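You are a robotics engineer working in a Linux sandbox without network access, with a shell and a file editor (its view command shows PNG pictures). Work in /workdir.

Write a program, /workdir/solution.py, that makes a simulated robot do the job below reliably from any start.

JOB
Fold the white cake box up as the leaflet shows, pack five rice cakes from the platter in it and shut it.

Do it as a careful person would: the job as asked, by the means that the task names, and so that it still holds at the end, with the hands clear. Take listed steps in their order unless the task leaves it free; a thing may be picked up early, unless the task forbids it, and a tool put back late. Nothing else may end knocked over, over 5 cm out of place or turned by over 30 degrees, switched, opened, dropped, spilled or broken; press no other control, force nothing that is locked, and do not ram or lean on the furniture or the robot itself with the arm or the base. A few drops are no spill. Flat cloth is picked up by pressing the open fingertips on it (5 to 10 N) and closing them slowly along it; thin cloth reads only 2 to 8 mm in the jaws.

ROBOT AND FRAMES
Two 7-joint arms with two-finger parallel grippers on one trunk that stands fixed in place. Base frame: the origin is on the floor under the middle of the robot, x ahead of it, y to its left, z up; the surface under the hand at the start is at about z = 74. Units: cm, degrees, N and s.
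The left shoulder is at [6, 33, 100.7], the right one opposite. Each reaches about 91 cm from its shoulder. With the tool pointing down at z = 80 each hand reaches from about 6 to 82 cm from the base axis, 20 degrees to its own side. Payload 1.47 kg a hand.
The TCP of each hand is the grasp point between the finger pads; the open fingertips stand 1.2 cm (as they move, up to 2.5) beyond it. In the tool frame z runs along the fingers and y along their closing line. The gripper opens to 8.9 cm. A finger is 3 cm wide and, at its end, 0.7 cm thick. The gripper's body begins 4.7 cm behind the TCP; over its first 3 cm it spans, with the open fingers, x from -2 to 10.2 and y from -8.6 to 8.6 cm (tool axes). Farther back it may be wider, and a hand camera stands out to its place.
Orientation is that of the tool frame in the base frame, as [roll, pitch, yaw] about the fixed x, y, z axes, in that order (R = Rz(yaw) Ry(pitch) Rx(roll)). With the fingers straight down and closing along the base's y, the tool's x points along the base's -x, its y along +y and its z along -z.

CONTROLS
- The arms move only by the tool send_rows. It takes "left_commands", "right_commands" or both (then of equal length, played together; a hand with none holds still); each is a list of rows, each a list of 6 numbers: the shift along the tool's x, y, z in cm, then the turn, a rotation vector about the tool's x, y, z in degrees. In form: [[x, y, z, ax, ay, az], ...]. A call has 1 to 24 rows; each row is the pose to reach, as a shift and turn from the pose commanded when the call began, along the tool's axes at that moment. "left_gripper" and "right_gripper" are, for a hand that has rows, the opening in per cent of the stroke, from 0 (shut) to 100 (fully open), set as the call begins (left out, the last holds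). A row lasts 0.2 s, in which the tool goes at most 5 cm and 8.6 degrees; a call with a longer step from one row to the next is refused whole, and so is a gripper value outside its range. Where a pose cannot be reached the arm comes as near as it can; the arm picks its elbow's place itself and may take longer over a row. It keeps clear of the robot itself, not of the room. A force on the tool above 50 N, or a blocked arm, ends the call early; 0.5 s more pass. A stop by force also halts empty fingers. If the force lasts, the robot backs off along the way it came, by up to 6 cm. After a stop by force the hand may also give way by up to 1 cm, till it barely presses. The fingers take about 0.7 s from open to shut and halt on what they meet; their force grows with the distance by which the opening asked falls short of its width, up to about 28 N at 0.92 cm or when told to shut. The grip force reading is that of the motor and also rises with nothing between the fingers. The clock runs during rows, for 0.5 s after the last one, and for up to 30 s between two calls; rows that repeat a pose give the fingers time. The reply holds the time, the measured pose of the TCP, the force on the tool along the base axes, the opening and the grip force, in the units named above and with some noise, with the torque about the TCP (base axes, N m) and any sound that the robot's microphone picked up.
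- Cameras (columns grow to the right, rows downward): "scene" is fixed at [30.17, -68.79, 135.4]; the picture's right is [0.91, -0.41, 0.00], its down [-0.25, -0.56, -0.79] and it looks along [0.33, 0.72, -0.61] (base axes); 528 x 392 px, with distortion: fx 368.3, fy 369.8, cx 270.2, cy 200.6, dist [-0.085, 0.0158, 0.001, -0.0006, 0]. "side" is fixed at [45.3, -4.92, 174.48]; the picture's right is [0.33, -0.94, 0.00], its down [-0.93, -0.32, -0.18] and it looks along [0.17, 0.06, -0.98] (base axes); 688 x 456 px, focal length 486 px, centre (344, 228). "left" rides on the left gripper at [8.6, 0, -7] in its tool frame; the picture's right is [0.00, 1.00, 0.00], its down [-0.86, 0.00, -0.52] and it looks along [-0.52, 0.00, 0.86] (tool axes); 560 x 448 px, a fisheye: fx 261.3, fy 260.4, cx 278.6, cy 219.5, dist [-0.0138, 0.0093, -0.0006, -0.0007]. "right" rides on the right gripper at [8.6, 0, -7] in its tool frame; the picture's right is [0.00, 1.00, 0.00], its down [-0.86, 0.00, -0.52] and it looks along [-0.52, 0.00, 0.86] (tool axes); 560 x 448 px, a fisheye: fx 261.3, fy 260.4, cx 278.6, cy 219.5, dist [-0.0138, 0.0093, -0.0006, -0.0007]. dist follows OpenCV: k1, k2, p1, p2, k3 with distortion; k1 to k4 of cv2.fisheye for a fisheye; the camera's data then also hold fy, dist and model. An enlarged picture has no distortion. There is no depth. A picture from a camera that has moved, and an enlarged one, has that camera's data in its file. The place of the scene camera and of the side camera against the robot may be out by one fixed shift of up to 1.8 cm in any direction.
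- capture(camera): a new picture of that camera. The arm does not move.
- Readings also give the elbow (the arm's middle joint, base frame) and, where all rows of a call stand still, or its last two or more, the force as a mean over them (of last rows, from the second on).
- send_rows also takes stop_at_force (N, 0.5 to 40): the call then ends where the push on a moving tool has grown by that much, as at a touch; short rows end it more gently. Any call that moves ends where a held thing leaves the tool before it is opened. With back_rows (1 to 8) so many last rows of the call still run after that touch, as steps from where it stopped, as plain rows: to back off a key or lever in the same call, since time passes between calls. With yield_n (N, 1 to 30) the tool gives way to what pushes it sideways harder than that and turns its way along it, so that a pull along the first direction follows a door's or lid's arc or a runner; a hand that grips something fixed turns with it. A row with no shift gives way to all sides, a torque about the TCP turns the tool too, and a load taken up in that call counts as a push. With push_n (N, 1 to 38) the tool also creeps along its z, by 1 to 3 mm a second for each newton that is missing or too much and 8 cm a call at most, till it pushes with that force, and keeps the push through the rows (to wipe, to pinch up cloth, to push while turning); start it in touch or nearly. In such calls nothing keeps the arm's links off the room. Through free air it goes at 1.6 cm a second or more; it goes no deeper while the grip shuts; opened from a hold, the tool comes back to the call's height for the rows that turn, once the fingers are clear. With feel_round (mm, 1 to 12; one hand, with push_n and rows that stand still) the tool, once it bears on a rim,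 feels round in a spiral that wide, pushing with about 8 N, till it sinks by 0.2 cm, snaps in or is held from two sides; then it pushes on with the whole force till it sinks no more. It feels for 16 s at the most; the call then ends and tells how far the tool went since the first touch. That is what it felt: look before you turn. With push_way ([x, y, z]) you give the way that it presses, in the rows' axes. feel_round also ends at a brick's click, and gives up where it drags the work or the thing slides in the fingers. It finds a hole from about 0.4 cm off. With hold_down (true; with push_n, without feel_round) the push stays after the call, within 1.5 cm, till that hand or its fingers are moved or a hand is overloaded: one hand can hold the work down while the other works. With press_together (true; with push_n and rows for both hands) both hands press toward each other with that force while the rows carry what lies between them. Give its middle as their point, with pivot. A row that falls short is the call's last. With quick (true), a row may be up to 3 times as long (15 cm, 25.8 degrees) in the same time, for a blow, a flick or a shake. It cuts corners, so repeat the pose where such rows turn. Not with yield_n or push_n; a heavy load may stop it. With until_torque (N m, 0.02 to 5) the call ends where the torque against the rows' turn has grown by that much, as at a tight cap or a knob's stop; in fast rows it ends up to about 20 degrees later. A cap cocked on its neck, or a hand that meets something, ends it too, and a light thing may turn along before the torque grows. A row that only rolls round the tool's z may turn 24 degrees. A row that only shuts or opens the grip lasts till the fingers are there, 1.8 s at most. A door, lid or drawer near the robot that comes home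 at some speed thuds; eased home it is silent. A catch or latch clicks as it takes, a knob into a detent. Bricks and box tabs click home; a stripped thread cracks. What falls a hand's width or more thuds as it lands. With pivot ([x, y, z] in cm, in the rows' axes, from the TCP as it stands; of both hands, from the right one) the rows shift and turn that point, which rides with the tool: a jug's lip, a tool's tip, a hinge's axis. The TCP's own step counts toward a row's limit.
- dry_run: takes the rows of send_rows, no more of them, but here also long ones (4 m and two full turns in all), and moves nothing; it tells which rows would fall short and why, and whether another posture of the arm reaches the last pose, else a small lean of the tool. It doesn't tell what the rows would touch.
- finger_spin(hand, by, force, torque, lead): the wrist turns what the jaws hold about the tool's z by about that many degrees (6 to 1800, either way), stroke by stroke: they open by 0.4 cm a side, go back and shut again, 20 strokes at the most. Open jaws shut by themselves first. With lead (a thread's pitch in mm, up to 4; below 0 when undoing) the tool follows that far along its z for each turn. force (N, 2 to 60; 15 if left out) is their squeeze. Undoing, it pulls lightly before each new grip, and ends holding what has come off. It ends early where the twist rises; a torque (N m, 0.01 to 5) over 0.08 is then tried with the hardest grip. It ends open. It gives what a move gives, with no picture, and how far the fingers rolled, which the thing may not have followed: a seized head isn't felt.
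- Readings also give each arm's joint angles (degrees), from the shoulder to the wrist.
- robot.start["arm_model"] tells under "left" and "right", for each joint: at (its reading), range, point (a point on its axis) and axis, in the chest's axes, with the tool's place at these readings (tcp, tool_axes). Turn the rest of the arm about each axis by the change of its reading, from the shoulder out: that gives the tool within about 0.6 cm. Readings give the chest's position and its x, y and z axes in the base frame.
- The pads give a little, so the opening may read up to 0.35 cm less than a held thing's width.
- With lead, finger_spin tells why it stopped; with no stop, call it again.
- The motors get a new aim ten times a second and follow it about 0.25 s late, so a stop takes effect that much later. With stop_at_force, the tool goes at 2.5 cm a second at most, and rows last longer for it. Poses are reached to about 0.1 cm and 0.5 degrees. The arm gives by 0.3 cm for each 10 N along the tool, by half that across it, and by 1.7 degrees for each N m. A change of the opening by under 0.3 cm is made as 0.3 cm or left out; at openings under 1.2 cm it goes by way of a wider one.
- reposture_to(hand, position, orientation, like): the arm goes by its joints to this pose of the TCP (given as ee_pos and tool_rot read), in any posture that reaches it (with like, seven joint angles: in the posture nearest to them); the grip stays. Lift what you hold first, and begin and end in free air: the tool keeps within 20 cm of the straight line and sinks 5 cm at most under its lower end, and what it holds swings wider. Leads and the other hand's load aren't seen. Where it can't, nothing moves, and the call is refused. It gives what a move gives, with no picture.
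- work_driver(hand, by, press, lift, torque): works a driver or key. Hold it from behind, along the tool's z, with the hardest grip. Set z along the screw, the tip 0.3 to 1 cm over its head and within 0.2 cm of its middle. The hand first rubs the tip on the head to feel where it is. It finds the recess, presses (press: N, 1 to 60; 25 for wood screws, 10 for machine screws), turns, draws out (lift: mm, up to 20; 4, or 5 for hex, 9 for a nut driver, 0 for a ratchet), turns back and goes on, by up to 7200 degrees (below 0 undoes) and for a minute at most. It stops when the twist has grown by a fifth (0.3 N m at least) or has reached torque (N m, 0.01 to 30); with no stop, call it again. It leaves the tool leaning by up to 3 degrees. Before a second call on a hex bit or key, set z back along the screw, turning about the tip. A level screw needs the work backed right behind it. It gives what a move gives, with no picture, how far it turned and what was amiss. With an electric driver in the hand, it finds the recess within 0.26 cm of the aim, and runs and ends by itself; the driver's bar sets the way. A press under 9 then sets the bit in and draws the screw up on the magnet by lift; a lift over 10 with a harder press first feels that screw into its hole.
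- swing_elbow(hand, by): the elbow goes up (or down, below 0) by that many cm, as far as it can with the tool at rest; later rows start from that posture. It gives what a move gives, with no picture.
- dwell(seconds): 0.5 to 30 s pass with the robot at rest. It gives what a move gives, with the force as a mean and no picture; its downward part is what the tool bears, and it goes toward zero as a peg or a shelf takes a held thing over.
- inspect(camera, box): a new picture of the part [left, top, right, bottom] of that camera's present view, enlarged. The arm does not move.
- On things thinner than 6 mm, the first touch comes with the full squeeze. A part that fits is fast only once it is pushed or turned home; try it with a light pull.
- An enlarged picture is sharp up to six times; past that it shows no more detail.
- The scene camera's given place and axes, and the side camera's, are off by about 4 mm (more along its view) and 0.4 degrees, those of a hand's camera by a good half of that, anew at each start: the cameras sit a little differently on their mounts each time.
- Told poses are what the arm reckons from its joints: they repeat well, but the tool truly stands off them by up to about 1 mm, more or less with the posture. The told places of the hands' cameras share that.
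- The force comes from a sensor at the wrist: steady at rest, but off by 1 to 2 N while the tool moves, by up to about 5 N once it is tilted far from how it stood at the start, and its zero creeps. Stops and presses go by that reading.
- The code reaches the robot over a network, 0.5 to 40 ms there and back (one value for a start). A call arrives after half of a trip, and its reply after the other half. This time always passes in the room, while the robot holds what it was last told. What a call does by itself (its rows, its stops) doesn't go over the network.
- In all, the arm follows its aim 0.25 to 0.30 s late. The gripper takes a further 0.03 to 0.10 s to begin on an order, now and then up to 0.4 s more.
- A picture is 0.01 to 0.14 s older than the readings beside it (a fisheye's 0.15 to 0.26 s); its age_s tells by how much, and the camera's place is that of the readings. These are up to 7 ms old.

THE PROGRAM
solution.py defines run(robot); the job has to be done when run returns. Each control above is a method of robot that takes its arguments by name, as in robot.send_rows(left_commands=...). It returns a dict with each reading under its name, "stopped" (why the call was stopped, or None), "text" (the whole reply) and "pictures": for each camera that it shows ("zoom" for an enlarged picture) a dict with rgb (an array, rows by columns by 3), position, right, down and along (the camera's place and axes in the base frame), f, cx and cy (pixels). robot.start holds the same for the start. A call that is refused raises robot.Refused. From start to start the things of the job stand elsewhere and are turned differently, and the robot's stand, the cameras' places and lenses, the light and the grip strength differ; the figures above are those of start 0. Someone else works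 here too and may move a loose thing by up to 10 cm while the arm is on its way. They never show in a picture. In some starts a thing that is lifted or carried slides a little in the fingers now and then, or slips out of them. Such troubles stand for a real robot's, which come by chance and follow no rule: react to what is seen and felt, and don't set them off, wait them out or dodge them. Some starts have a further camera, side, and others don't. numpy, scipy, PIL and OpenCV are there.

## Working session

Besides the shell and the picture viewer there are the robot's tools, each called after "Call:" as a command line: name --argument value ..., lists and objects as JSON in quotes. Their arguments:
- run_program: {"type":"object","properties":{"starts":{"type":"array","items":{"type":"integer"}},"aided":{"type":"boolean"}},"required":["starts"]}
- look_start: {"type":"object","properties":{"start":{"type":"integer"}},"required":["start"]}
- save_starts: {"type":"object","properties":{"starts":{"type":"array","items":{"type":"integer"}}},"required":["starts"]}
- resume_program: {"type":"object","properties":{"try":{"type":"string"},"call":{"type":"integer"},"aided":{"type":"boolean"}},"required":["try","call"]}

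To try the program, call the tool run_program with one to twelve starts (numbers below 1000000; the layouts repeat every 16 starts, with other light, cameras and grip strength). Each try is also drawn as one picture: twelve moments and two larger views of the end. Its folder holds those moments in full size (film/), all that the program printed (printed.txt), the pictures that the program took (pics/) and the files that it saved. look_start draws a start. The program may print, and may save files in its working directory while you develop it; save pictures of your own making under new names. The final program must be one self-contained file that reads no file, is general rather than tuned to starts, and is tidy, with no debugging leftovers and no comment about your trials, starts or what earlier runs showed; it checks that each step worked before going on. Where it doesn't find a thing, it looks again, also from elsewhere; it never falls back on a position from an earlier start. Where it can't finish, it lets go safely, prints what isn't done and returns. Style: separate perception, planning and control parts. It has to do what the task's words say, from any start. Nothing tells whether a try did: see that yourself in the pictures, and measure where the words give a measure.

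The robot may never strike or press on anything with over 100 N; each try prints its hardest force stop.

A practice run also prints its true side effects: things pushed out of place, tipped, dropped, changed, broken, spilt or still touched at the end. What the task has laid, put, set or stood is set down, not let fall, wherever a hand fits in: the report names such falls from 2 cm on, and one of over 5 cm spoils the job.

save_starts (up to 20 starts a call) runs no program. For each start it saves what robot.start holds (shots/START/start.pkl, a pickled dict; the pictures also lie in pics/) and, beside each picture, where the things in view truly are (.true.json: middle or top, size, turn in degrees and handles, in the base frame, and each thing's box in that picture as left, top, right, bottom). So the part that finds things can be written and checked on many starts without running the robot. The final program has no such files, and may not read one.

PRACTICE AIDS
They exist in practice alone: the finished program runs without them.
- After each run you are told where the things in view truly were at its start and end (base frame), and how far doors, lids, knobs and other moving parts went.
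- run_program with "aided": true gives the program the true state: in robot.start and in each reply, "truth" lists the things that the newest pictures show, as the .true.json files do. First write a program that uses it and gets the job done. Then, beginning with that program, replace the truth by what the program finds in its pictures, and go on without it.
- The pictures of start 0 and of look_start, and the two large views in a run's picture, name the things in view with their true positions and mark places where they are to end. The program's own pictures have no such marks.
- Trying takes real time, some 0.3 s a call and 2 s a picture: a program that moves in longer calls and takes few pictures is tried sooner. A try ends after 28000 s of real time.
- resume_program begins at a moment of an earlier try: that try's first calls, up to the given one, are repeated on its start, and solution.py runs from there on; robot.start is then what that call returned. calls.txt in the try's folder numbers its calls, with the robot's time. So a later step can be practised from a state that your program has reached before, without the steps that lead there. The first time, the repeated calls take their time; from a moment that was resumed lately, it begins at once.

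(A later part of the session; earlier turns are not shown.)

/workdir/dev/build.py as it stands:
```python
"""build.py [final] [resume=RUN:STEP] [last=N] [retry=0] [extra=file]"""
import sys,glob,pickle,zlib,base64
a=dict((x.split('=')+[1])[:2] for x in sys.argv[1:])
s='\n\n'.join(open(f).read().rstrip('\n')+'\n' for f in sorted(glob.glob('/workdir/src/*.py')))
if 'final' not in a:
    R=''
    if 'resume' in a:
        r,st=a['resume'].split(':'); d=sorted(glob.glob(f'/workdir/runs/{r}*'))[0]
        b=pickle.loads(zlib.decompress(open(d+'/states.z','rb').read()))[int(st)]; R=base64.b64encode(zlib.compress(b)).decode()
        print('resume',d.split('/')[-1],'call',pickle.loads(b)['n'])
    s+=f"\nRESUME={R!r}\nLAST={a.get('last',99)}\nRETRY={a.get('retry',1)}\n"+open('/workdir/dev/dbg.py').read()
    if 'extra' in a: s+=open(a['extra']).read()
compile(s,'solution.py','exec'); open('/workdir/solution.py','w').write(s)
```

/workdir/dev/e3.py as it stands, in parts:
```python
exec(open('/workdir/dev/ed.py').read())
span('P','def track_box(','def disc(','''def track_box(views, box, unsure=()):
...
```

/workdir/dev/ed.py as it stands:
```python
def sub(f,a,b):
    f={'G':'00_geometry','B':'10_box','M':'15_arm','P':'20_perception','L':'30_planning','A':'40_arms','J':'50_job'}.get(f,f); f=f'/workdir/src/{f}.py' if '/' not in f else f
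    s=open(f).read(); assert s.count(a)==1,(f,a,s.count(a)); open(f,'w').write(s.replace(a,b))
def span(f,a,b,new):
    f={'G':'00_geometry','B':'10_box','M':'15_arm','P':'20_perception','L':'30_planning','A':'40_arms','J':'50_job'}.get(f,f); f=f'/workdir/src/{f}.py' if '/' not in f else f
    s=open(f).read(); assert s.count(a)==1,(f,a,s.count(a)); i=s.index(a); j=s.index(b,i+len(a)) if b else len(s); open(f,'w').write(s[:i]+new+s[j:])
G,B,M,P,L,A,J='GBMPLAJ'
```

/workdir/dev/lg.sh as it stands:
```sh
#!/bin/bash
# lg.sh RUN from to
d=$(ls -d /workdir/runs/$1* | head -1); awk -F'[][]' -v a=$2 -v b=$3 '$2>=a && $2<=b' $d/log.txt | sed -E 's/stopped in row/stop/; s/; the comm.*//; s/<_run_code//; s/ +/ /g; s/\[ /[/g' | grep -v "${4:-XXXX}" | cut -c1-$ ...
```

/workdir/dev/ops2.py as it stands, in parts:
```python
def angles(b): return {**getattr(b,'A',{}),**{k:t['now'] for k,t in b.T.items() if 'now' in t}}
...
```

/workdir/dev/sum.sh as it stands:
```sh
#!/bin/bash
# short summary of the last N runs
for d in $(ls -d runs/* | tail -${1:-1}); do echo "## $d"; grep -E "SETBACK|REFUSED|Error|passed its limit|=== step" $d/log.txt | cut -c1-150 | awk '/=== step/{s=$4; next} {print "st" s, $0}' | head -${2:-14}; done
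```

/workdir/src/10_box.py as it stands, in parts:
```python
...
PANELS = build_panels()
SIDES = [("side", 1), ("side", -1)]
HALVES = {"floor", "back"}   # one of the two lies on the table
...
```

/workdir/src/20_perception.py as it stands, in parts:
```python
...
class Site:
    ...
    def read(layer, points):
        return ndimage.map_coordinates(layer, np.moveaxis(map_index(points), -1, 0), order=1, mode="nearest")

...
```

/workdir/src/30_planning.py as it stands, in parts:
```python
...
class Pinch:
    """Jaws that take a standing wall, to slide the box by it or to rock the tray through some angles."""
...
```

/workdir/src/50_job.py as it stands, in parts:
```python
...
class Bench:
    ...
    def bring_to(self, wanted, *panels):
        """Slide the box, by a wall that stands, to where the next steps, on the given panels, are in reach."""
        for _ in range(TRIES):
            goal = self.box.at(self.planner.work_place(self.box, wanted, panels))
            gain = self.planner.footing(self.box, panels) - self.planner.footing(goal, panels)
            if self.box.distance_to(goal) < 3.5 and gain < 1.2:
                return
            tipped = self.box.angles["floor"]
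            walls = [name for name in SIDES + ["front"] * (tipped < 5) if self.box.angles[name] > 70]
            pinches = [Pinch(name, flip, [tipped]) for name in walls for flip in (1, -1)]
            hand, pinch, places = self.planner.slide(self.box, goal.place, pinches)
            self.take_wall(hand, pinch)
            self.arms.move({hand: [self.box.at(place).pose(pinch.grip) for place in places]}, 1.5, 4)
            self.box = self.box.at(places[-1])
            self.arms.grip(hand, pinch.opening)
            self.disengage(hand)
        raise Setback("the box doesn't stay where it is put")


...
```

Call:
run_program --starts '[114,225,227,228,229,230,231,232]' --aided true

```text
start 114: the program ran to its end; ended at 948 s after 508 calls; force stops 0; side effects: none; picture: runs/073_start114/film.png
truly, at the start (base frame, cm): white cake box middle [42.6, 0.2, 74.1], turned -85.0 degrees; rice cake middle [50.0, 35.7, 76.1], turned 47.0 degrees; white cake box inside top [42.7, 0.2, 74.3], turned -85.0 degrees; rice cake middle [42.2, 33.6, 76.1], turned 114.0 degrees; rice cake middle [54.5, 29.0, 76.1], turned -20.0 degrees; rice cake middle [41.8, 25.5, 76.1], turned -179.0 degrees; rice cake middle [49.4, 22.6, 76.1], turned -112.0 degrees; platter middle [47.6, 29.3, 74.5], turned 160.0 degrees; white cake box back wall middle [53.1, 1.1, 74.1], turned to 0.0 degrees (shut 90.0, open 0.0); white cake box left side middle [41.6, 11.2, 74.1], turned to -0.0 degrees (shut 90.0, open 0.0); white cake box left back ear middle [52.1, 12.1, 74.1], turned to 0.0 degrees (shut 90.0, open 0.0); white cake box right side middle [43.5, -10.9, 74.1], turned to -0.0 degrees (shut 90.0, open 0.0); white cake box front wall middle [32.0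, -0.8, 74.1], turned to -0.0 degrees (shut 90.0, open 0.0); white cake box right back ear middle [54.0, -9.9, 74.1], turned to 0.0 degrees (shut 90.0, open 0.0); white cake box lid middle [63.1, 2.0, 74.1], turned to 0.0 degrees (shut 90.0, open 0.0); white cake box left front ear middle [30.9, 10.2, 74.1], turned to -0.0 degrees (shut 90.0, open 0.0)
truly, at the end (base frame, cm): white cake box middle [47.8, -2.9, 74.1], turned 164.0 degrees; rice cake middle [51.0, -7.8, 75.4], turned -179.0 degrees; white cake box inside top [47.8, -3.1, 74.3], turned 164.0 degrees; rice cake middle [42.7, -5.5, 75.4], turned 98.0 degrees; rice cake middle [52.8, -1.6, 75.4], turned -113.0 degrees; rice cake middle [44.4, 0.7, 75.4], turned 30.0 degrees; rice cake middle [47.7, -3.5, 75.4], turned -36.0 degrees; white cake box left back ear middle [51.4, -12.1, 76.6], turned to 89.4 degrees (shut 90.0, open 0.0); white cake box back wall middle [45.6, -10.9, 76.6], turned to 88.2 degrees (shut 90.0, open 0.0); white cake box wall top middle [50.0, 4.6, 79.0], turned to 81.3 degrees (shut 90.0, open 0.0); white cake box lid middle [47.6, -3.6, 78.8], turned to 93.2 degrees (shut 90.0, open 0.0); platter middle [47.6, 29.3, 74.5], turned 160.0 degrees; white cake box left lid wing middle [55.5, -5.5, 76.9], turned to 93.7 degrees (shut 90.0, open 0.0); white cake box left side middle [56.2, -5.3, 76.6], turned to 89.4 degrees (shut 90.0, open 0.0); white cake box right back ear middle [40.0, -8.9, 76.6], turned to 89.5 degrees (shut 90.0, open 0.0); white cake box front wall middle [50.0, 4.9, 76.6], turned to 89.5 degrees (shut 90.0, open 0.0)
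truly, parts that move: white cake box back wall turns from 90 (shut) to 0 (open) degrees: 0 at the start, -0.1 to 90.5 on the way, 88.2 at the end; white cake box left side turns from 90 (shut) to 0 (open) degrees: -0 at the start, -0 to 143.9 on the way, 89.4 at the end; white cake box left back ear turns from 90 (shut) to 0 (open) degrees: 0 at the start, -21.6 to 147 on the way, 89.4 at the end; white cake box right side turns from 90 (shut) to 0 (open) degrees: -0 at the start, -0 to 141.5 on the way, 89.9 at the end; white cake box front wall turns from 90 (shut) to 0 (open) degrees: -0 at the start, -0 to 90.7 on the way, 89.5 at the end; white cake box right back ear turns from 90 (shut) to 0 (open) degrees: 0 at the start, -14.6 to 147.7 on the way, 89.5 at the end; white cake box lid turns from 90 (shut) to 0 (open) degrees: 0 at the start, -0.7 to 93.2 on the way, 93.2 at the end; white cake box left front ear turns from 90 (shut) to 0 (open) degrees: -0 at the start, -21.7 to 147.3 on the way, 89.6 at the end
calls 508 real 672 s clicks 2 front=90 top=81 inner=98 back=88 lid=93 flap=87 s+=90 w+=92 e++=90 e+-=90 s-=89 w-=94 e-+=89 e--=90

start 225: the program ran to its end; ended at 944 s after 503 calls; force stops 0; side effects: none; picture: runs/073_start225/film.png
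truly, at the start (base frame, cm): white cake box middle [42.2, -11.7, 74.1], turned -101.0 degrees; rice cake middle [38.6, 17.5, 76.1], turned -151.0 degrees; white cake box inside top [42.3, -11.7, 74.3], turned -101.0 degrees; rice cake middle [35.2, 24.8, 76.1], turned 142.0 degrees; rice cake middle [48.2, 26.5, 76.1], turned 8.0 degrees; rice cake middle [46.7, 18.5, 76.1], turned -84.0 degrees; rice cake middle [41.0, 30.4, 76.1], turned 75.0 degrees; white cake box left side middle [44.3, -0.8, 74.1], turned to -0.0 degrees (shut 90.0, open 0.0); white cake box left back ear middle [54.6, -2.9, 74.1], turned to 0.0 degrees (shut 90.0, open 0.0); white cake box back wall middle [52.5, -13.7, 74.1], turned to -0.0 degrees (shut 90.0, open 0.0); white cake box left front ear middle [33.7, 1.2, 74.1], turned to -0.0 degrees (shut 90.0, open 0.0); white cake box front wall middle [31.8, -9.6, 74.1], turned to -0.0 degrees (shut 90.0, open 0.0); white cake box wall top middle [29.1, -9.1, 74.1], turned to -0.0 degrees (shut 90.0, open 0.0); white cake box right side middle [40.0, -22.5, 74.1], turned to -0.0 degrees (shut 90.0, open 0.0); white cake box left lid wing middle [64.6, -5.8, 74.1], turned to 0.0 degrees (shut 90.0, open 0.0); white cake box lid middle [62.4, -15.6, 74.1], turned to 0.0 degrees (shut 90.0, open 0.0)
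truly, at the end (base frame, cm): white cake box middle [47.4, -3.2, 74.1], turned 164.0 degrees; rice cake middle [50.5, -8.0, 75.4], turned 141.0 degrees; white cake box inside top [47.3, -3.3, 74.3], turned 164.0 degrees; rice cake middle [42.3, -5.7, 75.4], turned -137.0 degrees; rice cake middle [52.2, -1.9, 75.4], turned 59.0 degrees; rice cake middle [44.0, 0.6, 75.4], turned -85.0 degrees; rice cake middle [47.4, -3.7, 75.4], turned 8.0 degrees; white cake box left back ear middle [51.0, -12.3, 76.6], turned to 89.5 degrees (shut 90.0, open 0.0); white cake box back wall middle [45.1, -11.1, 76.6], turned to 89.0 degrees (shut 90.0, open 0.0); white cake box lid middle [47.2, -3.7, 78.6], turned to 93.4 degrees (shut 90.0, open 0.0); white cake box wall top middle [49.5, 4.4, 79.0], turned to 82.1 degrees (shut 90.0, open 0.0); white cake box left lid wing middle [55.0, -5.7, 76.8], turned to 95.3 degrees (shut 90.0, open 0.0); platter middle [41.9, 23.5, 74.5], turned -172.0 degrees; white cake box left side middle [55.7, -5.5, 76.6], turned to 89.5 degrees (shut 90.0, open 0.0); white cake box right back ear middle [39.5, -9.1, 76.6], turned to 89.5 degrees (shut 90.0, open 0.0); white cake box front wall middle [49.6, 4.7, 76.6], turned to 89.5 degrees (shut 90.0, open 0.0)
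truly, parts that move: white cake box left side turns from 90 (shut) to 0 (open) degrees: -0 at the start, -0 to 143.6 on the way, 89.5 at the end; white cake box left back ear turns from 90 (shut) to 0 (open) degrees: 0 at the start, -21 to 147 on the way, 89.5 at the end; white cake box back wall turns from 90 (shut) to 0 (open) degrees: -0 at the start, -0.1 to 90.5 on the way, 89 at the end; white cake box left front ear turns from 90 (shut) to 0 (open) degrees: -0 at the start, -21.1 to 146.3 on the way, 89.6 at the end; white cake box front wall turns from 90 (shut) to 0 (open) degrees: -0 at the start, -0 to 90.8 on the way, 89.5 at the end; white cake box wall top turns from 90 (shut) to 0 (open) degrees: -0 at the start, -0 to 98.4 on the way, 82.1 at the end; white cake box right side turns from 90 (shut) to 0 (open) degrees: -0 at the start, -0 to 142.3 on the way, 89.9 at the end; white cake box left lid wing turns from 90 (shut) to 0 (open) degrees: 0 at the start, 0 to 160.2 on the way, 95.3 at the end
calls 503 real 669 s clicks 2 front=90 top=82 inner=97 back=89 lid=93 flap=87 s+=90 w+=93 e++=90 e+-=90 s-=90 w-=95 e-+=90 e--=90

start 227: the program ran to its end; ended at 972 s after 522 calls; force stops 0; side effects: none; picture: runs/073_start227/film.png
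truly, at the start (base frame, cm): white cake box middle [60.0, -8.1, 74.1], turned 156.0 degrees; rice cake middle [48.6, 30.2, 76.1], turned 53.0 degrees; white cake box inside top [59.9, -8.2, 74.3], turned 156.0 degrees; rice cake middle [53.7, 23.9, 76.1], turned -14.0 degrees; rice cake middle [41.4, 19.2, 76.1], turned -173.0 degrees; rice cake middle [49.2, 17.1, 76.1], turned -106.0 degrees; rice cake middle [41.0, 27.3, 76.1], turned 120.0 degrees; white cake box right side middle [49.9, -3.5, 74.1], turned to -0.0 degrees (shut 90.0, open 0.0); white cake box right back ear middle [45.6, -13.1, 74.1], turned to 0.0 degrees (shut 90.0, open 0.0); platter middle [46.8, 23.5, 74.5], turned 166.0 degrees; white cake box back wall middle [55.6, -17.7, 74.1], turned to -0.0 degrees (shut 90.0, open 0.0); white cake box right front ear middle [54.3, 6.3, 74.1], turned to -0.0 degrees (shut 90.0, open 0.0); white cake box right lid wing middle [42.2, -23.0, 74.1], turned to 0.0 degrees (shut 90.0, open 0.0); white cake box front wall middle [64.3, 1.6, 74.1], turned to -0.0 degrees (shut 90.0, open 0.0); white cake box lid middle [51.5, -26.9, 74.1], turned to 0.0 degrees (shut 90.0, open 0.0); white cake box wall top middle [65.4, 4.1, 74.1], turned to -0.0 degrees (shut 90.0, open 0.0)
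truly, at the end (base frame, cm): white cake box middle [47.8, -2.8, 74.1], turned 166.0 degrees; rice cake middle [51.1, -7.5, 75.4], turned 122.0 degrees; white cake box inside top [47.8, -3.0, 74.3], turned 166.0 degrees; rice cake middle [43.0, -5.4, 75.4], turned -172.0 degrees; rice cake middle [52.6, -1.1, 75.4], turned 39.0 degrees; rice cake middle [44.3, 0.8, 75.4], turned -105.0 degrees; rice cake middle [47.9, -3.3, 75.4], turned -12.0 degrees; white cake box left back ear middle [51.8, -11.8, 76.6], turned to 89.6 degrees (shut 90.0, open 0.0); white cake box back wall middle [45.9, -10.8, 76.6], turned to 89.6 degrees (shut 90.0, open 0.0); platter middle [46.8, 23.5, 74.5], turned 166.0 degrees; white cake box wall top middle [49.6, 4.8, 79.0], turned to 80.9 degrees (shut 90.0, open 0.0); white cake box lid middle [47.7, -3.3, 78.6], turned to 92.9 degrees (shut 90.0, open 0.0); white cake box left lid wing middle [55.6, -5.0, 76.8], turned to 94.3 degrees (shut 90.0, open 0.0); white cake box left side middle [56.2, -4.9, 76.6], turned to 89.5 degrees (shut 90.0, open 0.0); white cake box front wall middle [49.7, 5.1, 76.6], turned to 89.5 degrees (shut 90.0, open 0.0); white cake box inner wall middle [49.6, 4.4, 76.7], turned to 98.2 degrees (shut 90.0, open 0.0)
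truly, parts that move: white cake box right side turns from 90 (shut) to 0 (open) degrees: -0 at the start, -0 to 141.1 on the way, 90.1 at the end; white cake box right back ear turns from 90 (shut) to 0 (open) degrees: 0 at the start, -13.7 to 148.4 on the way, 89.6 at the end; white cake box back wall turns from 90 (shut) to 0 (open) degrees: -0 at the start, -0 to 90.5 on the way, 89.6 at the end; white cake box right front ear turns from 90 (shut) to 0 (open) degrees: -0 at the start, -13.7 to 150.2 on the way, 89.6 at the end; white cake box right lid wing turns from 90 (shut) to 0 (open) degrees: 0 at the start, 0 to 153.1 on the way, 91 at the end; white cake box front wall turns from 90 (shut) to 0 (open) degrees: -0 at the start, -0 to 91 on the way, 89.5 at the end; white cake box lid turns from 90 (shut) to 0 (open) degrees: 0 at the start, -0.7 to 92.9 on the way, 92.9 at the end; white cake box wall top turns from 90 (shut) to 0 (open) degrees: -0 at the start, -0 to 97.5 on the way, 80.9 at the end
calls 522 real 690 s clicks 2 front=90 top=81 inner=98 back=90 lid=93 flap=87 s+=90 w+=91 e++=90 e+-=90 s-=90 w-=94 e-+=90 e--=90

start 228: the program ran to its end; ended at 942 s after 503 calls; force stops 0; side effects: none; picture: runs/073_start228/film.png
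truly, at the start (base frame, cm): white cake box middle [49.0, -1.0, 74.1], turned -125.0 degrees; rice cake middle [42.7, 34.7, 76.1], turned 136.0 degrees; white cake box inside top [49.1, -1.1, 74.3], turned -125.0 degrees; rice cake middle [49.6, 39.0, 76.1], turned 69.0 degrees; rice cake middle [55.8, 33.8, 76.1], turned -23.0 degrees; rice cake middle [44.6, 26.9, 76.1], turned -157.0 degrees; rice cake middle [52.7, 26.3, 76.1], turned -90.0 degrees; platter middle [49.1, 32.1, 74.5], turned -111.0 degrees; white cake box right front ear middle [33.8, -3.9, 74.1], turned to -0.0 degrees (shut 90.0, open 0.0); white cake box right side middle [42.6, -10.1, 74.1], turned to -0.0 degrees (shut 90.0, open 0.0); white cake box front wall middle [40.3, 5.0, 74.1], turned to -0.0 degrees (shut 90.0, open 0.0); white cake box wall top middle [38.1, 6.6, 74.1], turned to -0.0 degrees (shut 90.0, open 0.0); white cake box inner wall middle [35.9, 8.2, 74.1], turned to -0.0 degrees (shut 90.0, open 0.0); white cake box right back ear middle [51.2, -16.1, 74.1], turned to 0.0 degrees (shut 90.0, open 0.0); white cake box back wall middle [57.6, -7.1, 74.1], turned to -0.0 degrees (shut 90.0, open 0.0); white cake box left front ear middle [46.5, 14.2, 74.1], turned to -0.0 degrees (shut 90.0, open 0.0)
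truly, at the end (base frame, cm): white cake box middle [50.3, -2.9, 74.1], turned 166.0 degrees; rice cake middle [53.7, -7.5, 75.4], turned 122.0 degrees; white cake box inside top [50.3, -3.0, 74.3], turned 166.0 degrees; rice cake middle [45.4, -5.5, 75.4], turned -157.0 degrees; rice cake middle [55.0, -1.2, 75.4], turned 40.0 degrees; rice cake middle [46.8, 0.8, 75.4], turned -89.0 degrees; rice cake middle [50.3, -3.3, 75.4], turned -37.0 degrees; white cake box left back ear middle [54.2, -11.9, 76.6], turned to 89.6 degrees (shut 90.0, open 0.0); white cake box back wall middle [48.3, -10.8, 76.6], turned to 89.8 degrees (shut 90.0, open 0.0); white cake box lid middle [50.2, -3.4, 78.7], turned to 92.0 degrees (shut 90.0, open 0.0); white cake box wall top middle [52.2, 4.7, 79.0], turned to 81.1 degrees (shut 90.0, open 0.0); white cake box right back ear middle [42.7, -9.1, 76.5], turned to 89.6 degrees (shut 90.0, open 0.0); platter middle [49.1, 32.1, 74.5], turned -111.0 degrees; white cake box left lid wing middle [58.0, -5.1, 76.9], turned to 95.1 degrees (shut 90.0, open 0.0); white cake box left side middle [58.7, -5.0, 76.6], turned to 89.4 degrees (shut 90.0, open 0.0); white cake box right front ear middle [46.6, 6.1, 76.5], turned to 89.6 degrees (shut 90.0, open 0.0)
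truly, parts that move: white cake box right front ear turns from 90 (shut) to 0 (open) degrees: -0 at the start, -17.2 to 148.8 on the way, 89.6 at the end; white cake box right side turns from 90 (shut) to 0 (open) degrees: -0 at the start, -0 to 142.3 on the way, 90.1 at the end; white cake box front wall turns from 90 (shut) to 0 (open) degrees: -0 at the start, -0 to 90.9 on the way, 89.5 at the end; white cake box wall top turns from 90 (shut) to 0 (open) degrees: -0 at the start, -0 to 98.1 on the way, 81.1 at the end; white cake box inner wall turns from 90 (shut) to 0 (open) degrees: -0 at the start, -0 to 108.9 on the way, 98 at the end; white cake box right back ear turns from 90 (shut) to 0 (open) degrees: 0 at the start, -17.1 to 148.6 on the way, 89.6 at the end; white cake box back wall turns from 90 (shut) to 0 (open) degrees: -0 at the start, -0.1 to 90.5 on the way, 89.8 at the end; white cake box left front ear turns from 90 (shut) to 0 (open) degrees: -0 at the start, -14.9 to 149 on the way, 89.6 at the end
calls 503 real 672 s clicks 2 front=90 top=81 inner=98 back=90 lid=92 flap=88 s+=90 w+=91 e++=90 e+-=90 s-=89 w-=95 e-+=90 e--=90

start 229: the program ran to its end; ended at 958 s after 522 calls; force stops 0; side effects: none; picture: runs/073_start229/film.png
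truly, at the start (base frame, cm): white cake box middle [46.6, -9.8, 74.1], turned -116.0 degrees; rice cake middle [39.7, 32.2, 76.1], turned 102.0 degrees; white cake box inside top [46.8, -9.8, 74.3], turned -116.0 degrees; rice cake middle [46.4, 20.9, 76.1], turned -99.0 degrees; rice cake middle [39.0, 24.1, 76.1], turned -166.0 degrees; rice cake middle [51.8, 27.0, 76.1], turned -32.0 degrees; rice cake middle [47.6, 34.0, 76.1], turned 35.0 degrees; white cake box front wall middle [37.1, -5.0, 74.1], turned to -0.0 degrees (shut 90.0, open 0.0); white cake box wall top middle [34.7, -3.8, 74.1], turned to -0.0 degrees (shut 90.0, open 0.0); white cake box inner wall middle [32.3, -2.6, 74.1], turned to -0.0 degrees (shut 90.0, open 0.0); white cake box right front ear middle [32.1, -14.9, 74.1], turned to -0.0 degrees (shut 90.0, open 0.0); white cake box left front ear middle [41.9, 4.9, 74.1], turned to -0.0 degrees (shut 90.0, open 0.0); white cake box right side middle [41.7, -19.7, 74.1], turned to -0.0 degrees (shut 90.0, open 0.0); platter middle [44.9, 27.6, 74.5], turned 14.0 degrees; white cake box left side middle [51.5, 0.2, 74.1], turned to -0.0 degrees (shut 90.0, open 0.0); white cake box back wall middle [56.1, -14.5, 74.1], turned to -0.0 degrees (shut 90.0, open 0.0)
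truly, at the end (base frame, cm): white cake box middle [47.6, -2.9, 74.1], turned 166.0 degrees; rice cake middle [51.1, -7.7, 75.4], turned -166.0 degrees; white cake box inside top [47.5, -3.0, 74.3], turned 166.0 degrees; rice cake middle [43.0, -5.5, 75.4], turned 86.0 degrees; rice cake middle [52.5, -1.5, 75.4], turned -98.0 degrees; rice cake middle [44.2, 0.7, 75.4], turned 20.0 degrees; rice cake middle [47.5, -3.5, 75.4], turned -32.0 degrees; white cake box left back ear middle [51.5, -11.9, 76.6], turned to 89.5 degrees (shut 90.0, open 0.0); white cake box back wall middle [45.6, -10.8, 76.6], turned to 89.4 degrees (shut 90.0, open 0.0); white cake box wall top middle [49.5, 4.8, 79.0], turned to 83.0 degrees (shut 90.0, open 0.0); white cake box lid middle [47.5, -3.4, 78.9], turned to 91.3 degrees (shut 90.0, open 0.0); platter middle [44.9, 27.6, 74.5], turned 14.0 degrees; white cake box left lid wing middle [55.4, -5.1, 77.0], turned to 92.6 degrees (shut 90.0, open 0.0); white cake box left side middle [56.0, -5.0, 76.6], turned to 89.2 degrees (shut 90.0, open 0.0); white cake box front wall middle [49.6, 5.1, 76.6], turned to 89.4 degrees (shut 90.0, open 0.0); white cake box inner wall middle [49.4, 4.4, 76.7], turned to 96.1 degrees (shut 90.0, open 0.0)
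truly, parts that move: white cake box front wall turns from 90 (shut) to 0 (open) degrees: -0 at the start, -0 to 90.9 on the way, 89.4 at the end; white cake box wall top turns from 90 (shut) to 0 (open) degrees: -0 at the start, -0 to 98.5 on the way, 83 at the end; white cake box inner wall turns from 90 (shut) to 0 (open) degrees: -0 at the start, -0 to 108.6 on the way, 96.1 at the end; white cake box right front ear turns from 90 (shut) to 0 (open) degrees: -0 at the start, -16.9 to 147 on the way, 89.6 at the end; white cake box left front ear turns from 90 (shut) to 0 (open) degrees: -0 at the start, -16.2 to 146.5 on the way, 89.6 at the end; white cake box right side turns from 90 (shut) to 0 (open) degrees: -0 at the start, -0 to 142.1 on the way, 89.8 at the end; white cake box left side turns from 90 (shut) to 0 (open) degrees: -0 at the start, -0 to 141.9 on the way, 89.2 at the end; white cake box back wall turns from 90 (shut) to 0 (open) degrees: -0 at the start, -0.2 to 90.5 on the way, 89.4 at the end
calls 522 real 680 s clicks 2 front=89 top=83 inner=96 back=89 lid=91 flap=89 s+=90 w+=91 e++=90 e+-=90 s-=89 w-=93 e-+=90 e--=90

start 230: the program ran to its end; ended at 554 s after 270 calls; force stops 0; side effects: none; picture: runs/073_start230/film.png
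truly, at the start (base frame, cm): white cake box middle [53.5, -12.7, 74.1], turned 116.0 degrees; rice cake middle [67.3, 17.3, 76.1], turned -135.0 degrees; white cake box inside top [53.4, -12.8, 74.3], turned 116.0 degrees; rice cake middle [63.1, 24.2, 76.1], turned 158.0 degrees; rice cake middle [68.4, 30.3, 76.1], turned 66.0 degrees; rice cake middle [75.2, 19.1, 76.1], turned -68.0 degrees; rice cake middle [75.9, 27.1, 76.1], turned -1.0 degrees; white cake box back wall middle [44.0, -17.4, 74.1], turned to -0.0 degrees (shut 90.0, open 0.0); white cake box right back ear middle [39.2, -7.5, 74.1], turned to 0.0 degrees (shut 90.0, open 0.0); white cake box right side middle [48.6, -2.8, 74.1], turned to -0.0 degrees (shut 90.0, open 0.0); white cake box lid middle [35.0, -21.9, 74.1], turned to -0.0 degrees (shut 90.0, open 0.0); white cake box right lid wing middle [30.3, -13.1, 74.1], turned to 0.0 degrees (shut 90.0, open 0.0); white cake box left back ear middle [49.0, -27.3, 74.1], turned to 0.0 degrees (shut 90.0, open 0.0); white cake box left side middle [58.4, -22.7, 74.1], turned to -0.0 degrees (shut 90.0, open 0.0); white cake box left lid wing middle [39.2, -31.0, 74.1], turned to 0.0 degrees (shut 90.0, open 0.0); white cake box front wall middle [63.0, -8.0, 74.1], turned to -0.0 degrees (shut 90.0, open 0.0)
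truly, at the end (base frame, cm): white cake box middle [54.5, -4.7, 79.1], turned 165.0 degrees; rice cake middle [67.3, 17.3, 76.1], turned -135.0 degrees; white cake box inside top [54.4, -5.0, 79.1], turned 165.0 degrees; rice cake middle [63.1, 24.2, 76.1], turned 158.0 degrees; rice cake middle [68.4, 30.3, 76.1], turned 66.0 degrees; rice cake middle [75.2, 19.1, 76.1], turned -68.0 degrees; rice cake middle [75.9, 27.1, 76.1], turned -1.0 degrees; white cake box left lid wing middle [59.2, -25.9, 74.2], turned to 0.2 degrees (shut 90.0, open 0.0); white cake box lid middle [49.6, -23.0, 74.2], turned to -0.0 degrees (shut 90.0, open 0.0); white cake box right lid wing middle [41.6, -21.2, 76.0], turned to 92.7 degrees (shut 90.0, open 0.0); white cake box lid flap middle [47.1, -32.3, 74.2], turned to 0.2 degrees (shut 90.0, open 0.0); white cake box left back ear middle [58.2, -13.8, 76.2], turned to 86.6 degrees (shut 90.0, open 0.0); white cake box back wall middle [52.2, -13.3, 74.2], turned to 37.7 degrees (shut 90.0, open 0.0); white cake box right back ear middle [46.7, -10.7, 76.1], turned to 86.0 degrees (shut 90.0, open 0.0); white cake box left side middle [62.5, -8.4, 81.0], turned to 88.8 degrees (shut 90.0, open 0.0); white cake box right side middle [45.7, -3.9, 81.0], turned to 90.1 degrees (shut 90.0, open 0.0)
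truly, parts that move: white cake box back wall turns from 90 (shut) to 0 (open) degrees: -0 at the start, -0.1 to 89.2 on the way, 37.7 at the end; white cake box right back ear turns from 90 (shut) to 0 (open) degrees: 0 at the start, -17.7 to 147.2 on the way, 86 at the end; white cake box right side turns from 90 (shut) to 0 (open) degrees: -0 at the start, -0.1 to 142.4 on the way, 90.1 at the end; white cake box lid turns from 90 (shut) to 0 (open) degrees: -0 at the start, -0.4 to 1 on the way, -0 at the end; white cake box right lid wing turns from 90 (shut) to 0 (open) degrees: 0 at the start, 0 to 155.7 on the way, 92.7 at the end; white cake box left back ear turns from 90 (shut) to 0 (open) degrees: 0 at the start, -12.8 to 147.3 on the way, 86.6 at the end; white cake box left side turns from 90 (shut) to 0 (open) degrees: -0 at the start, -0 to 140.7 on the way, 88.8 at the end; white cake box left lid wing turns from 90 (shut) to 0 (open) degrees: 0 at the start, 0 to 0.2 on the way, 0.2 at the end
step 10 fold in the left wing call 270 TypeError("can't multiply sequence by non-int of type 'numpy.bool'")
calls 270 real 397 s clicks 2 front=90 top=81 inner=98 back=38 s+=90 w+=93 e++=86 e+-=90 s-=89 e-+=87 e--=90

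start 231: the program ran to its end; ended at 984 s after 523 calls; force stops 0; side effects: none; picture: runs/073_start231/film.png
truly, at the start (base frame, cm): white cake box middle [56.7, -7.9, 74.1], turned -169.0 degrees; rice cake middle [51.6, 15.8, 76.1], turned -143.0 degrees; white cake box inside top [56.7, -8.1, 74.3], turned -169.0 degrees; rice cake middle [47.1, 22.6, 76.1], turned 150.0 degrees; rice cake middle [52.2, 28.9, 76.1], turned 83.0 degrees; rice cake middle [59.8, 26.1, 76.1], turned 16.0 degrees; rice cake middle [59.4, 18.0, 76.1], turned -76.0 degrees; white cake box right side middle [45.8, -10.0, 74.1], turned to -0.0 degrees (shut 90.0, open 0.0); white cake box right front ear middle [43.8, 0.6, 74.1], turned to -0.0 degrees (shut 90.0, open 0.0); platter middle [54.0, 22.3, 74.5], turned -164.0 degrees; white cake box front wall middle [54.7, 2.5, 74.1], turned to -0.0 degrees (shut 90.0, open 0.0); white cake box wall top middle [54.2, 5.1, 74.1], turned to -0.0 degrees (shut 90.0, open 0.0); white cake box right back ear middle [47.8, -20.3, 74.1], turned to 0.0 degrees (shut 90.0, open 0.0); white cake box inner wall middle [53.7, 7.8, 74.1], turned to -0.0 degrees (shut 90.0, open 0.0); white cake box back wall middle [58.6, -18.3, 74.1], turned to -0.0 degrees (shut 90.0, open 0.0); white cake box left side middle [67.6, -5.9, 74.1], turned to -0.0 degrees (shut 90.0, open 0.0)
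truly, at the end (base frame, cm): white cake box middle [47.9, -2.9, 74.1], turned 165.0 degrees; rice cake middle [51.0, -7.8, 75.4], turned 150.0 degrees; white cake box inside top [47.9, -3.1, 74.3], turned 165.0 degrees; rice cake middle [43.1, -5.4, 75.4], turned -143.0 degrees; rice cake middle [52.8, -1.3, 75.4], turned 67.0 degrees; rice cake middle [44.5, 0.9, 75.4], turned -76.0 degrees; rice cake middle [47.7, -3.3, 75.4], turned 1.0 degrees; white cake box left back ear middle [51.6, -12.0, 76.6], turned to 89.6 degrees (shut 90.0, open 0.0); platter middle [54.0, 22.3, 74.5], turned -164.0 degrees; white cake box back wall middle [45.8, -10.8, 76.6], turned to 89.9 degrees (shut 90.0, open 0.0); white cake box lid middle [47.8, -3.4, 78.8], turned to 91.2 degrees (shut 90.0, open 0.0); white cake box wall top middle [50.0, 4.7, 79.0], turned to 80.9 degrees (shut 90.0, open 0.0); white cake box left lid wing middle [55.6, -5.2, 77.0], turned to 93.8 degrees (shut 90.0, open 0.0); white cake box left side middle [56.3, -5.2, 76.6], turned to 89.3 degrees (shut 90.0, open 0.0); white cake box right back ear middle [40.1, -8.9, 76.5], turned to 89.6 degrees (shut 90.0, open 0.0); white cake box front wall middle [50.0, 5.0, 76.6], turned to 89.5 degrees (shut 90.0, open 0.0)
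truly, parts that move: white cake box right side turns from 90 (shut) to 0 (open) degrees: -0 at the start, -0 to 141.8 on the way, 90.2 at the end; white cake box right front ear turns from 90 (shut) to 0 (open) degrees: -0 at the start, -15.7 to 149 on the way, 89.6 at the end; white cake box front wall turns from 90 (shut) to 0 (open) degrees: -0 at the start, -0 to 91 on the way, 89.5 at the end; white cake box wall top turns from 90 (shut) to 0 (open) degrees: -0 at the start, -0 to 97.3 on the way, 80.9 at the end; white cake box right back ear turns from 90 (shut) to 0 (open) degrees: 0 at the start, -15.6 to 148.6 on the way, 89.6 at the end; white cake box inner wall turns from 90 (shut) to 0 (open) degrees: -0 at the start, -0 to 108.7 on the way, 98.1 at the end; white cake box back wall turns from 90 (shut) to 0 (open) degrees: -0 at the start, -0.4 to 90.6 on the way, 89.9 at the end; white cake box left side turns from 90 (shut) to 0 (open) degrees: -0 at the start, -0 to 140.7 on the way, 89.3 at the end
calls 523 real 702 s clicks 2 front=90 top=81 inner=98 back=90 lid=91 flap=89 s+=90 w+=88 e++=90 e+-=90 s-=89 w-=94 e-+=90 e--=90

start 232: the program ran to its end; ended at 986 s after 530 calls; force stops 0; side effects: none; picture: runs/073_start232/film.png
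truly, at the start (base frame, cm): white cake box middle [60.7, -8.7, 74.1], turned -156.0 degrees; rice cake middle [55.1, 42.2, 76.1], turned 93.0 degrees; white cake box inside top [60.8, -8.8, 74.3], turned -156.0 degrees; rice cake middle [51.8, 34.8, 76.1], turned 160.0 degrees; rice cake middle [57.8, 29.4, 76.1], turned -133.0 degrees; rice cake middle [63.1, 41.4, 76.1], turned 26.0 degrees; rice cake middle [64.8, 33.5, 76.1], turned -41.0 degrees; white cake box right front ear middle [46.2, -3.5, 74.1], turned to -0.0 degrees (shut 90.0, open 0.0); white cake box right side middle [50.6, -13.2, 74.1], turned to -0.0 degrees (shut 90.0, open 0.0); white cake box front wall middle [56.3, 1.0, 74.1], turned to -0.0 degrees (shut 90.0, open 0.0); white cake box wall top middle [55.2, 3.5, 74.1], turned to -0.0 degrees (shut 90.0, open 0.0); white cake box inner wall middle [54.1, 5.9, 74.1], turned to -0.0 degrees (shut 90.0, open 0.0); white cake box right back ear middle [55.0, -22.8, 74.1], turned to 0.0 degrees (shut 90.0, open 0.0); white cake box back wall middle [65.1, -18.3, 74.1], turned to -0.0 degrees (shut 90.0, open 0.0); white cake box left front ear middle [66.3, 5.7, 74.1], turned to -0.0 degrees (shut 90.0, open 0.0); white cake box left side middle [70.8, -4.1, 74.1], turned to -0.0 degrees (shut 90.0, open 0.0)
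truly, at the end (base frame, cm): white cake box middle [49.9, -3.2, 74.1], turned 166.0 degrees; rice cake middle [53.1, -7.9, 75.4], turned 145.0 degrees; white cake box inside top [49.8, -3.4, 74.3], turned 166.0 degrees; rice cake middle [44.8, -5.9, 75.4], turned 65.0 degrees; rice cake middle [54.7, -1.7, 75.4], turned -148.0 degrees; rice cake middle [46.5, 0.4, 75.4], turned -3.0 degrees; rice cake middle [49.9, -3.8, 75.4], turned -55.0 degrees; white cake box left back ear middle [53.8, -12.3, 76.6], turned to 89.5 degrees (shut 90.0, open 0.0); white cake box back wall middle [47.9, -11.2, 76.6], turned to 89.4 degrees (shut 90.0, open 0.0); white cake box lid middle [49.8, -3.8, 78.9], turned to 91.1 degrees (shut 90.0, open 0.0); white cake box wall top middle [51.8, 4.4, 79.0], turned to 81.4 degrees (shut 90.0, open 0.0); white cake box left lid wing middle [57.7, -5.4, 77.0], turned to 92.9 degrees (shut 90.0, open 0.0); white cake box left side middle [58.3, -5.3, 76.6], turned to 89.2 degrees (shut 90.0, open 0.0); white cake box right front ear middle [46.2, 5.8, 76.6], turned to 89.6 degrees (shut 90.0, open 0.0); white cake box front wall middle [51.8, 4.7, 76.6], turned to 89.5 degrees (shut 90.0, open 0.0); white cake box inner wall middle [51.7, 4.0, 76.7], turned to 97.6 degrees (shut 90.0, open 0.0)
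truly, parts that move: white cake box right front ear turns from 90 (shut) to 0 (open) degrees: -0 at the start, -12.7 to 147 on the way, 89.6 at the end; white cake box right side turns from 90 (shut) to 0 (open) degrees: -0 at the start, -0 to 140.6 on the way, 89.9 at the end; white cake box front wall turns from 90 (shut) to 0 (open) degrees: -0 at the start, -0 to 91.1 on the way, 89.5 at the end; white cake box wall top turns from 90 (shut) to 0 (open) degrees: -0 at the start, -0 to 98.7 on the way, 81.4 at the end; white cake box inner wall turns from 90 (shut) to 0 (open) degrees: -0 at the start, -0 to 107.8 on the way, 97.6 at the end; white cake box right back ear turns from 90 (shut) to 0 (open) degrees: 0 at the start, -12.7 to 149.2 on the way, 89.5 at the end; white cake box back wall turns from 90 (shut) to 0 (open) degrees: -0 at the start, -0.1 to 90.5 on the way, 89.4 at the end; white cake box left front ear turns from 90 (shut) to 0 (open) degrees: -0 at the start, -11.7 to 146.7 on the way, 89.6 at the end
calls 530 real 680 s clicks 2 front=90 top=81 inner=98 back=89 lid=91 flap=89 s+=90 w+=90 e++=90 e+-=90 s-=89 w-=93 e-+=90 e--=90
```

```bash
cd /workdir && python3 - <<'E'
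exec(open('dev/ed.py').read())
sub(J,'''            walls = [name for name in SIDES + ["front"] * (tipped < 5) if self.box.angles[name] > 70]
            pinches = [Pinch(name, flip, [tipped]) for name in walls for flip in (1, -1)]
''','''            walls = [name for name in WALLS if self.box.angles[name] > 70 and (name != "front" or tipped < 5)]
            pinches = [Pinch(name, flip, [tipped]) for name in walls for flip in (1, -1)]
''')
sub(B,'SIDES = [("side", 1), ("side", -1)]','WALLS = [("side", 1), ("side", -1), "front"]')
E
bash dev/sum.sh 8; for d in runs/073*; do echo "# $d"; awk '/=== step 8 /{f=1} /=== step 9 /{f=0} /=== step 12 /{f=1} /=== step 13 /{f=0} f' $d/log.txt | grep -E "rock<fold_back.*TILT (8|9)|rock<set|fold |withdraw<dis.*TILT|look" | awk '/rock</{g=1} g&&/look/{print; g=0; next} /look/{next} /withdraw/{next} {print}' | cut -c1-150; done; python3 dev/build.py resume=073_start230:10
```

```text
## runs/073_start114
## runs/073_start225
## runs/073_start227
st2 [82] SETBACK the box isn't seen ['0.44/6', '0.44/6', '0.45/6', '0.44/6', '0.45/6', '0.44/6']
## runs/073_start228
## runs/073_start229
## runs/073_start230
st10 TypeError: can't multiply sequence by non-int of type 'numpy.bool'
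## runs/073_start231
st2 [85] SETBACK the box isn't seen ['0.56/6', '0.55/6', '0.56/6', '0.56/6']
## runs/073_start232
# runs/073_start114
[214] === step 8 fold up the back wall
[235]     rock<fold_back l p[ 8.64 12.26 10.11] F[-0.  -1.   1.1] w0.29/24.8 back=87 lid=2 TILT 89 
[244]   look moved 0.17 0.93/9 [ 47.13  -3.07 164.85] err [ 0.1  0.2 -0.1] true [46.7, -4.5, 78.9] 165.0 tilt 36
[244]   fold floor=36 clear 154 true 
[335]     rock<set_upright l p[ 8.6  -0.75  4.42] F[1.2 1.5 5. ] w0.32/25.2  
[341]   look moved 0.27 0.65/51 0.24/4 0.24/4 0.25/4 0.28/6 0.38/7 0.38/8 [ 47.98  -2.93 164.7 ] err [ 0.1  0.1 -0.3] true [47.9, -3.0, 74.1] 165.0 ti
[341]   fold back=32 lid=4 clear 53 true back=36
# runs/073_start225
[209] === step 8 fold up the back wall
[230]     rock<fold_back l p[ 8.74 12.27 10.07] F[-1.5 -0.3  3. ] w0.29/17.8 back=88 e++=90 TILT 88 
[240]   look moved 0.46 0.95/9 [ 46.79  -3.27 164.21] err [0.  0.3 0.2] true [46.4, -4.8, 79.0] 164.0 tilt 36
[240]   fold floor=36 clear 160 true 
[330]     rock<set_upright l p[ 8.67 -0.88  4.44] F[0.9 0.6 4.4] w0.32/18.2  TILT 1 
[336]   look moved 0.16 0.69/56 [ 47.39  -3.15 164.05] err [0.1 0.1 0. ] true [47.3, -3.2, 74.1] 164.0 tilt 0
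[336]   fold back=32 lid=4 clear 44 true back=36
# runs/073_start227
[226] === step 8 fold up the back wall
[247]     rock<fold_back l p[ 8.67 12.27  9.99] F[-0.1  0.3  2.4] w0.26/25.1 back=90 TILT 90 
[256]   look moved 0.25 0.92/9 [ 47.03  -2.77 165.87] err [ 0.1  0.5 -0.1] true [46.6, -4.5, 79.1] 166.0 tilt 38
[256]   fold floor=38 clear 145 true 
[348]     rock<set_upright l p[ 8.58 -0.83  4.49] F[0.3 1.5 6.4] w0.26/24.8  TILT 1 
[355]   look moved 0.35 0.68/52 [ 47.73  -2.8  165.83] err [ 0.1  0.  -0.2] true [47.6, -2.8, 74.1] 166.0 tilt 0
[355]   fold back=35 clear 64 true back=37
# runs/073_start228
[207] === step 8 fold up the back wall
[228]     rock<fold_back l p[ 8.67 12.24 10.07] F[ 0.5 -1.   2.6] w0.29/24.4 back=89 e++=90 TILT 90 
[238]   look moved 0.16 0.92/9 [ 49.28  -2.74 165.39] err [-0.1  0.3  0.4] true [49.0, -4.3, 79.1] 165.0 tilt 37
[238]   fold floor=36 clear 153 true 
[331]     rock<set_upright l p[ 8.54 -0.79  4.58] F[1.  1.9 6.5] w0.32/24.8  
[337]   look moved 0.37 0.60/46 0.19/4 0.17/3 0.19/4 0.17/4 0.17/3 0.33/6 0.33/6 0.33/6 [ 50.21  -2.9  165.49] err [0.  0.1 0.5] true [50.2, -3.0, 74.
[337]   fold back=32 lid=6 clear 90 true back=37
# runs/073_start229
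[218] === step 8 fold up the back wall
[239]     rock<fold_back l p[ 8.62 12.27 10.06] F[0.8 0.3 1.8] w0.29/22.8 back=87 lid=3 TILT 89 
[248]   look moved 0.09 0.90/9 [ 46.91  -2.74 165.63] err [-0.   0.1 -0.4] true [46.6, -4.1, 78.9] 166.0 tilt 36
[248]   fold floor=36 clear 199 true 
[344]     rock<set_upright l p[ 8.6  -0.82  4.55] F[0.8 2.7 5.3] w0.32/22.9  TILT 1 
[351]   look moved 0.24 0.68/54 [ 47.52  -2.91 165.53] err [ 0.  -0.1 -0.5] true [47.5, -2.8, 74.1] 166.0 tilt 0
[351]   fold back=32 lid=4 clear 56 true back=36
# runs/073_start230
[214] === step 8 fold up the back wall
[235]     rock<fold_back l p[ 8.61 12.29 10.06] F[ 1.1 -0.4  2. ] w0.28/25.4 back=89 e++=90 TILT 90 
[244]   look moved 0.28 0.92/10 [ 54.51  -3.26 164.03] err [0.1 0.2 0. ] true [54.1, -4.7, 79.1] 164.0 tilt 38
[244]   fold floor=38 clear 156 true 
# runs/073_start231
[226] === step 8 fold up the back wall
[247]     rock<fold_back l p[ 8.76 12.21 10.14] F[ 0.2 -0.   1.8] w0.29/24.9 back=87 TILT 88 
[256]   look moved 0.36 0.88/9 [ 46.88  -3.12 164.37] err [0.1 0.2 0.4] true [46.4, -4.6, 78.9] 164.0 tilt 36
[256]   fold floor=36 clear 108 true 
[349]     rock<set_upright l p[ 8.6  -0.81  4.41] F[1.  1.1 4.1] w0.29/25.3  TILT 1 
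[356]   look moved 0.24 0.63/46 0.20/4 0.17/3 0.18/3 0.20/4 0.18/3 0.20/4 [ 47.9  -3.3 164.9] err [ 0.2  0.2 -0.1] true [47.7, -3.5, 74.1] 165.0 tilt 
[356]   fold back=35 clear 57 true back=36
# runs/073_start232
[227] === step 8 fold up the back wall
[248]     rock<fold_back l p[ 8.65 12.2  10.17] F[0.8 0.1 4. ] w0.29/17.9 back=86 TILT 86 
[258]   look moved 0.41 0.89/10 [ 49.3   -3.15 165.52] err [-0.   0.1  0.5] true [49.0, -4.5, 78.7] 165.0 tilt 34
[258]   fold floor=33 clear 107 true 
[355]     rock<set_upright l p[ 8.55 -0.71  4.44] F[-0.3  0.5  3.5] w0.29/18.1  
[362]   look moved 0.21 0.59/47 0.59/47 0.21/4 0.22/4 0.19/4 0.22/4 0.38/7 0.34/7 0.35/7 [ 49.85  -3.26 166.26] err [0.  0.  0.3] true [49.8, -3.3, 74
[362]   fold back=29 lid=6 clear 58 true back=34
resume 073_start230 call 270
```

```bash
cd /workdir && W=170 bash dev/lg.sh 073_start231 72 92 'route' ; W=170 bash dev/lg.sh 073_start227 76 86 'route'
```

```text
[72] lift_edge<fold_by_edge r p[-11.3 0. 2.23] F[-0.2 -0.1 0. ] w6.0/0.1 H24 
[73] lift_edge<fold_by_edge r p[-11.4 -0. 2.2] F[-0.1 0.1 1.7] w6.0/0.1 H24 
[74] lift_edge<fold_by_edge r p[-11.42 0. 2.18] F[-0. 0.8 3. ] w6.0/0.3 H24 
[75] lift_edge<fold_by_edge r p[-10.47 0.18 2.4 ] F[-16.4 -0.2 -0.4] w6.27/8.1 H24 s-=4 
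[76] lift_edge<fold_by_edge r p[-8.08 0.07 5.8 ] F[-0.3 -0.1 0.1] w6.0/0.1 H24 s-=16 
[77] fold_by_edge<fold_side r p[-11.24 -0. 2.57] F[-0.3 0.2 0.2] w6.0/0.2 H24 
[78] fold_by_edge<fold_side r p[-6.59 0.05 4.96] F[-3.9 0.7 1. ] w6.08/1.8 H24 s-=82 
[79] fold_by_edge<fold_side r p[-4.69 -0. 5.31] F[-3.2 2.8 8.9] w2.53/0.6 H23 s-=138 e-+=-7 e--=-7 
[80] wait<fold_by_edge l p[4.72 0.64 3.02] F[5. -3.8 22.8] w0.0/21.8 r p[-4.63 -0.02 5.2 ] F[-2.9 2.2 7.8] w2.53/1.1 s-=141 e-+=-13 e--=-13 
[81] fold_by_edge<fold_side r p[-9.46 -0. 6.21] F[0. 0.2 0.2] w2.48/0.0 H23 s-=83 e-+=-1 e--=-1 
[82] withdraw<disengage r p[-9.92 0.07 13.16] F[-0.1 0.1 -0.1] w2.48/0.1 H23 
[83] withdraw<disengage l p[7.59 0.36 7.91] F[-0.7 -0.3 -0.1] w0.0/22.6 
[85] SETBACK the box isn't seen ['0.56/6', '0.55/6', '0.56/6', '0.56/6']
[86] travel<go_to l p[5.52 -18.37 19.88] F[-0.2 0.1 -0.1] w0.0/22.4 
[87] travel<go_to l p[3.86 -34. 29.84] F[-0.1 0.2 -0.5] w0.0/22.5 
[89] travel<go_to r p[-6.95 6.59 29.85] F[-0.1 0.1 -0.1] w2.48/0.0 
[91] look moved 0.16 0.77/119 [47.01 -11.95 164.96] err [0. 0. -0.] true [47.0, -12.0, 74.1] 165.0 tilt 0
[91] fold s-=82 clear 106 true s-=83
[91] === done 2 err [0. 0. -0.] true [47.0, -12.0, 74.1] 165.0 tilt 0 belief s+=85 s-=82 true s+=84 e++=-3 e+-=-3 s-=83 clicks 0
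[91] === step 3 fold in the right front ear
[91] team left 3.1
[92] travel<go_to l p[14.46 -13.85 11.43] F[0.1 -0.1 -0.2] w4.19/0.0 
[76] fold_by_edge<fold_side r p[-4.67 0.04 5.35] F[-4.9 2.5 8. ] w2.61/2.2 H25 s-=139 e-+=-7 e--=-7 
[77] wait<fold_by_edge l p[4.66 0.44 3.04] F[5.8 -4.7 25. ] w0.0/22.7 r p[-4.6 0.05 5.22] F[-4.4 2.4 7.2] w2.57/1.6 s-=141 e-+=-13 e--=-14 
[78] fold_by_edge<fold_side r p[-9.48 0.04 6.18] F[0. 0.6 0.5] w2.48/0.0 H25 s-=84 e-+=-1 e--=-1 
[79] withdraw<disengage r p[-9.83 0.05 13.2 ] F[0.1 0.2 0.3] w2.48/0.0 H25 
[80] withdraw<disengage l p[7.49 0.14 7.97] F[-0. 0.1 0.1] w0.0/22.4 
[82] SETBACK the box isn't seen ['0.44/6', '0.44/6', '0.45/6', '0.44/6', '0.45/6', '0.44/6']
[84] travel<go_to l p[5.57 -18.61 20.02] F[0.2 -0. -0.3] w0.0/22.9 
[85] travel<go_to l p[3.92 -34.29 30.04] F[0.2 0.4 0. ] w0.0/22.4 
[86] travel<go_to r p[-7.02 6.35 29.98] F[-0.1 -0. 0. ] w2.48/0.1 
```

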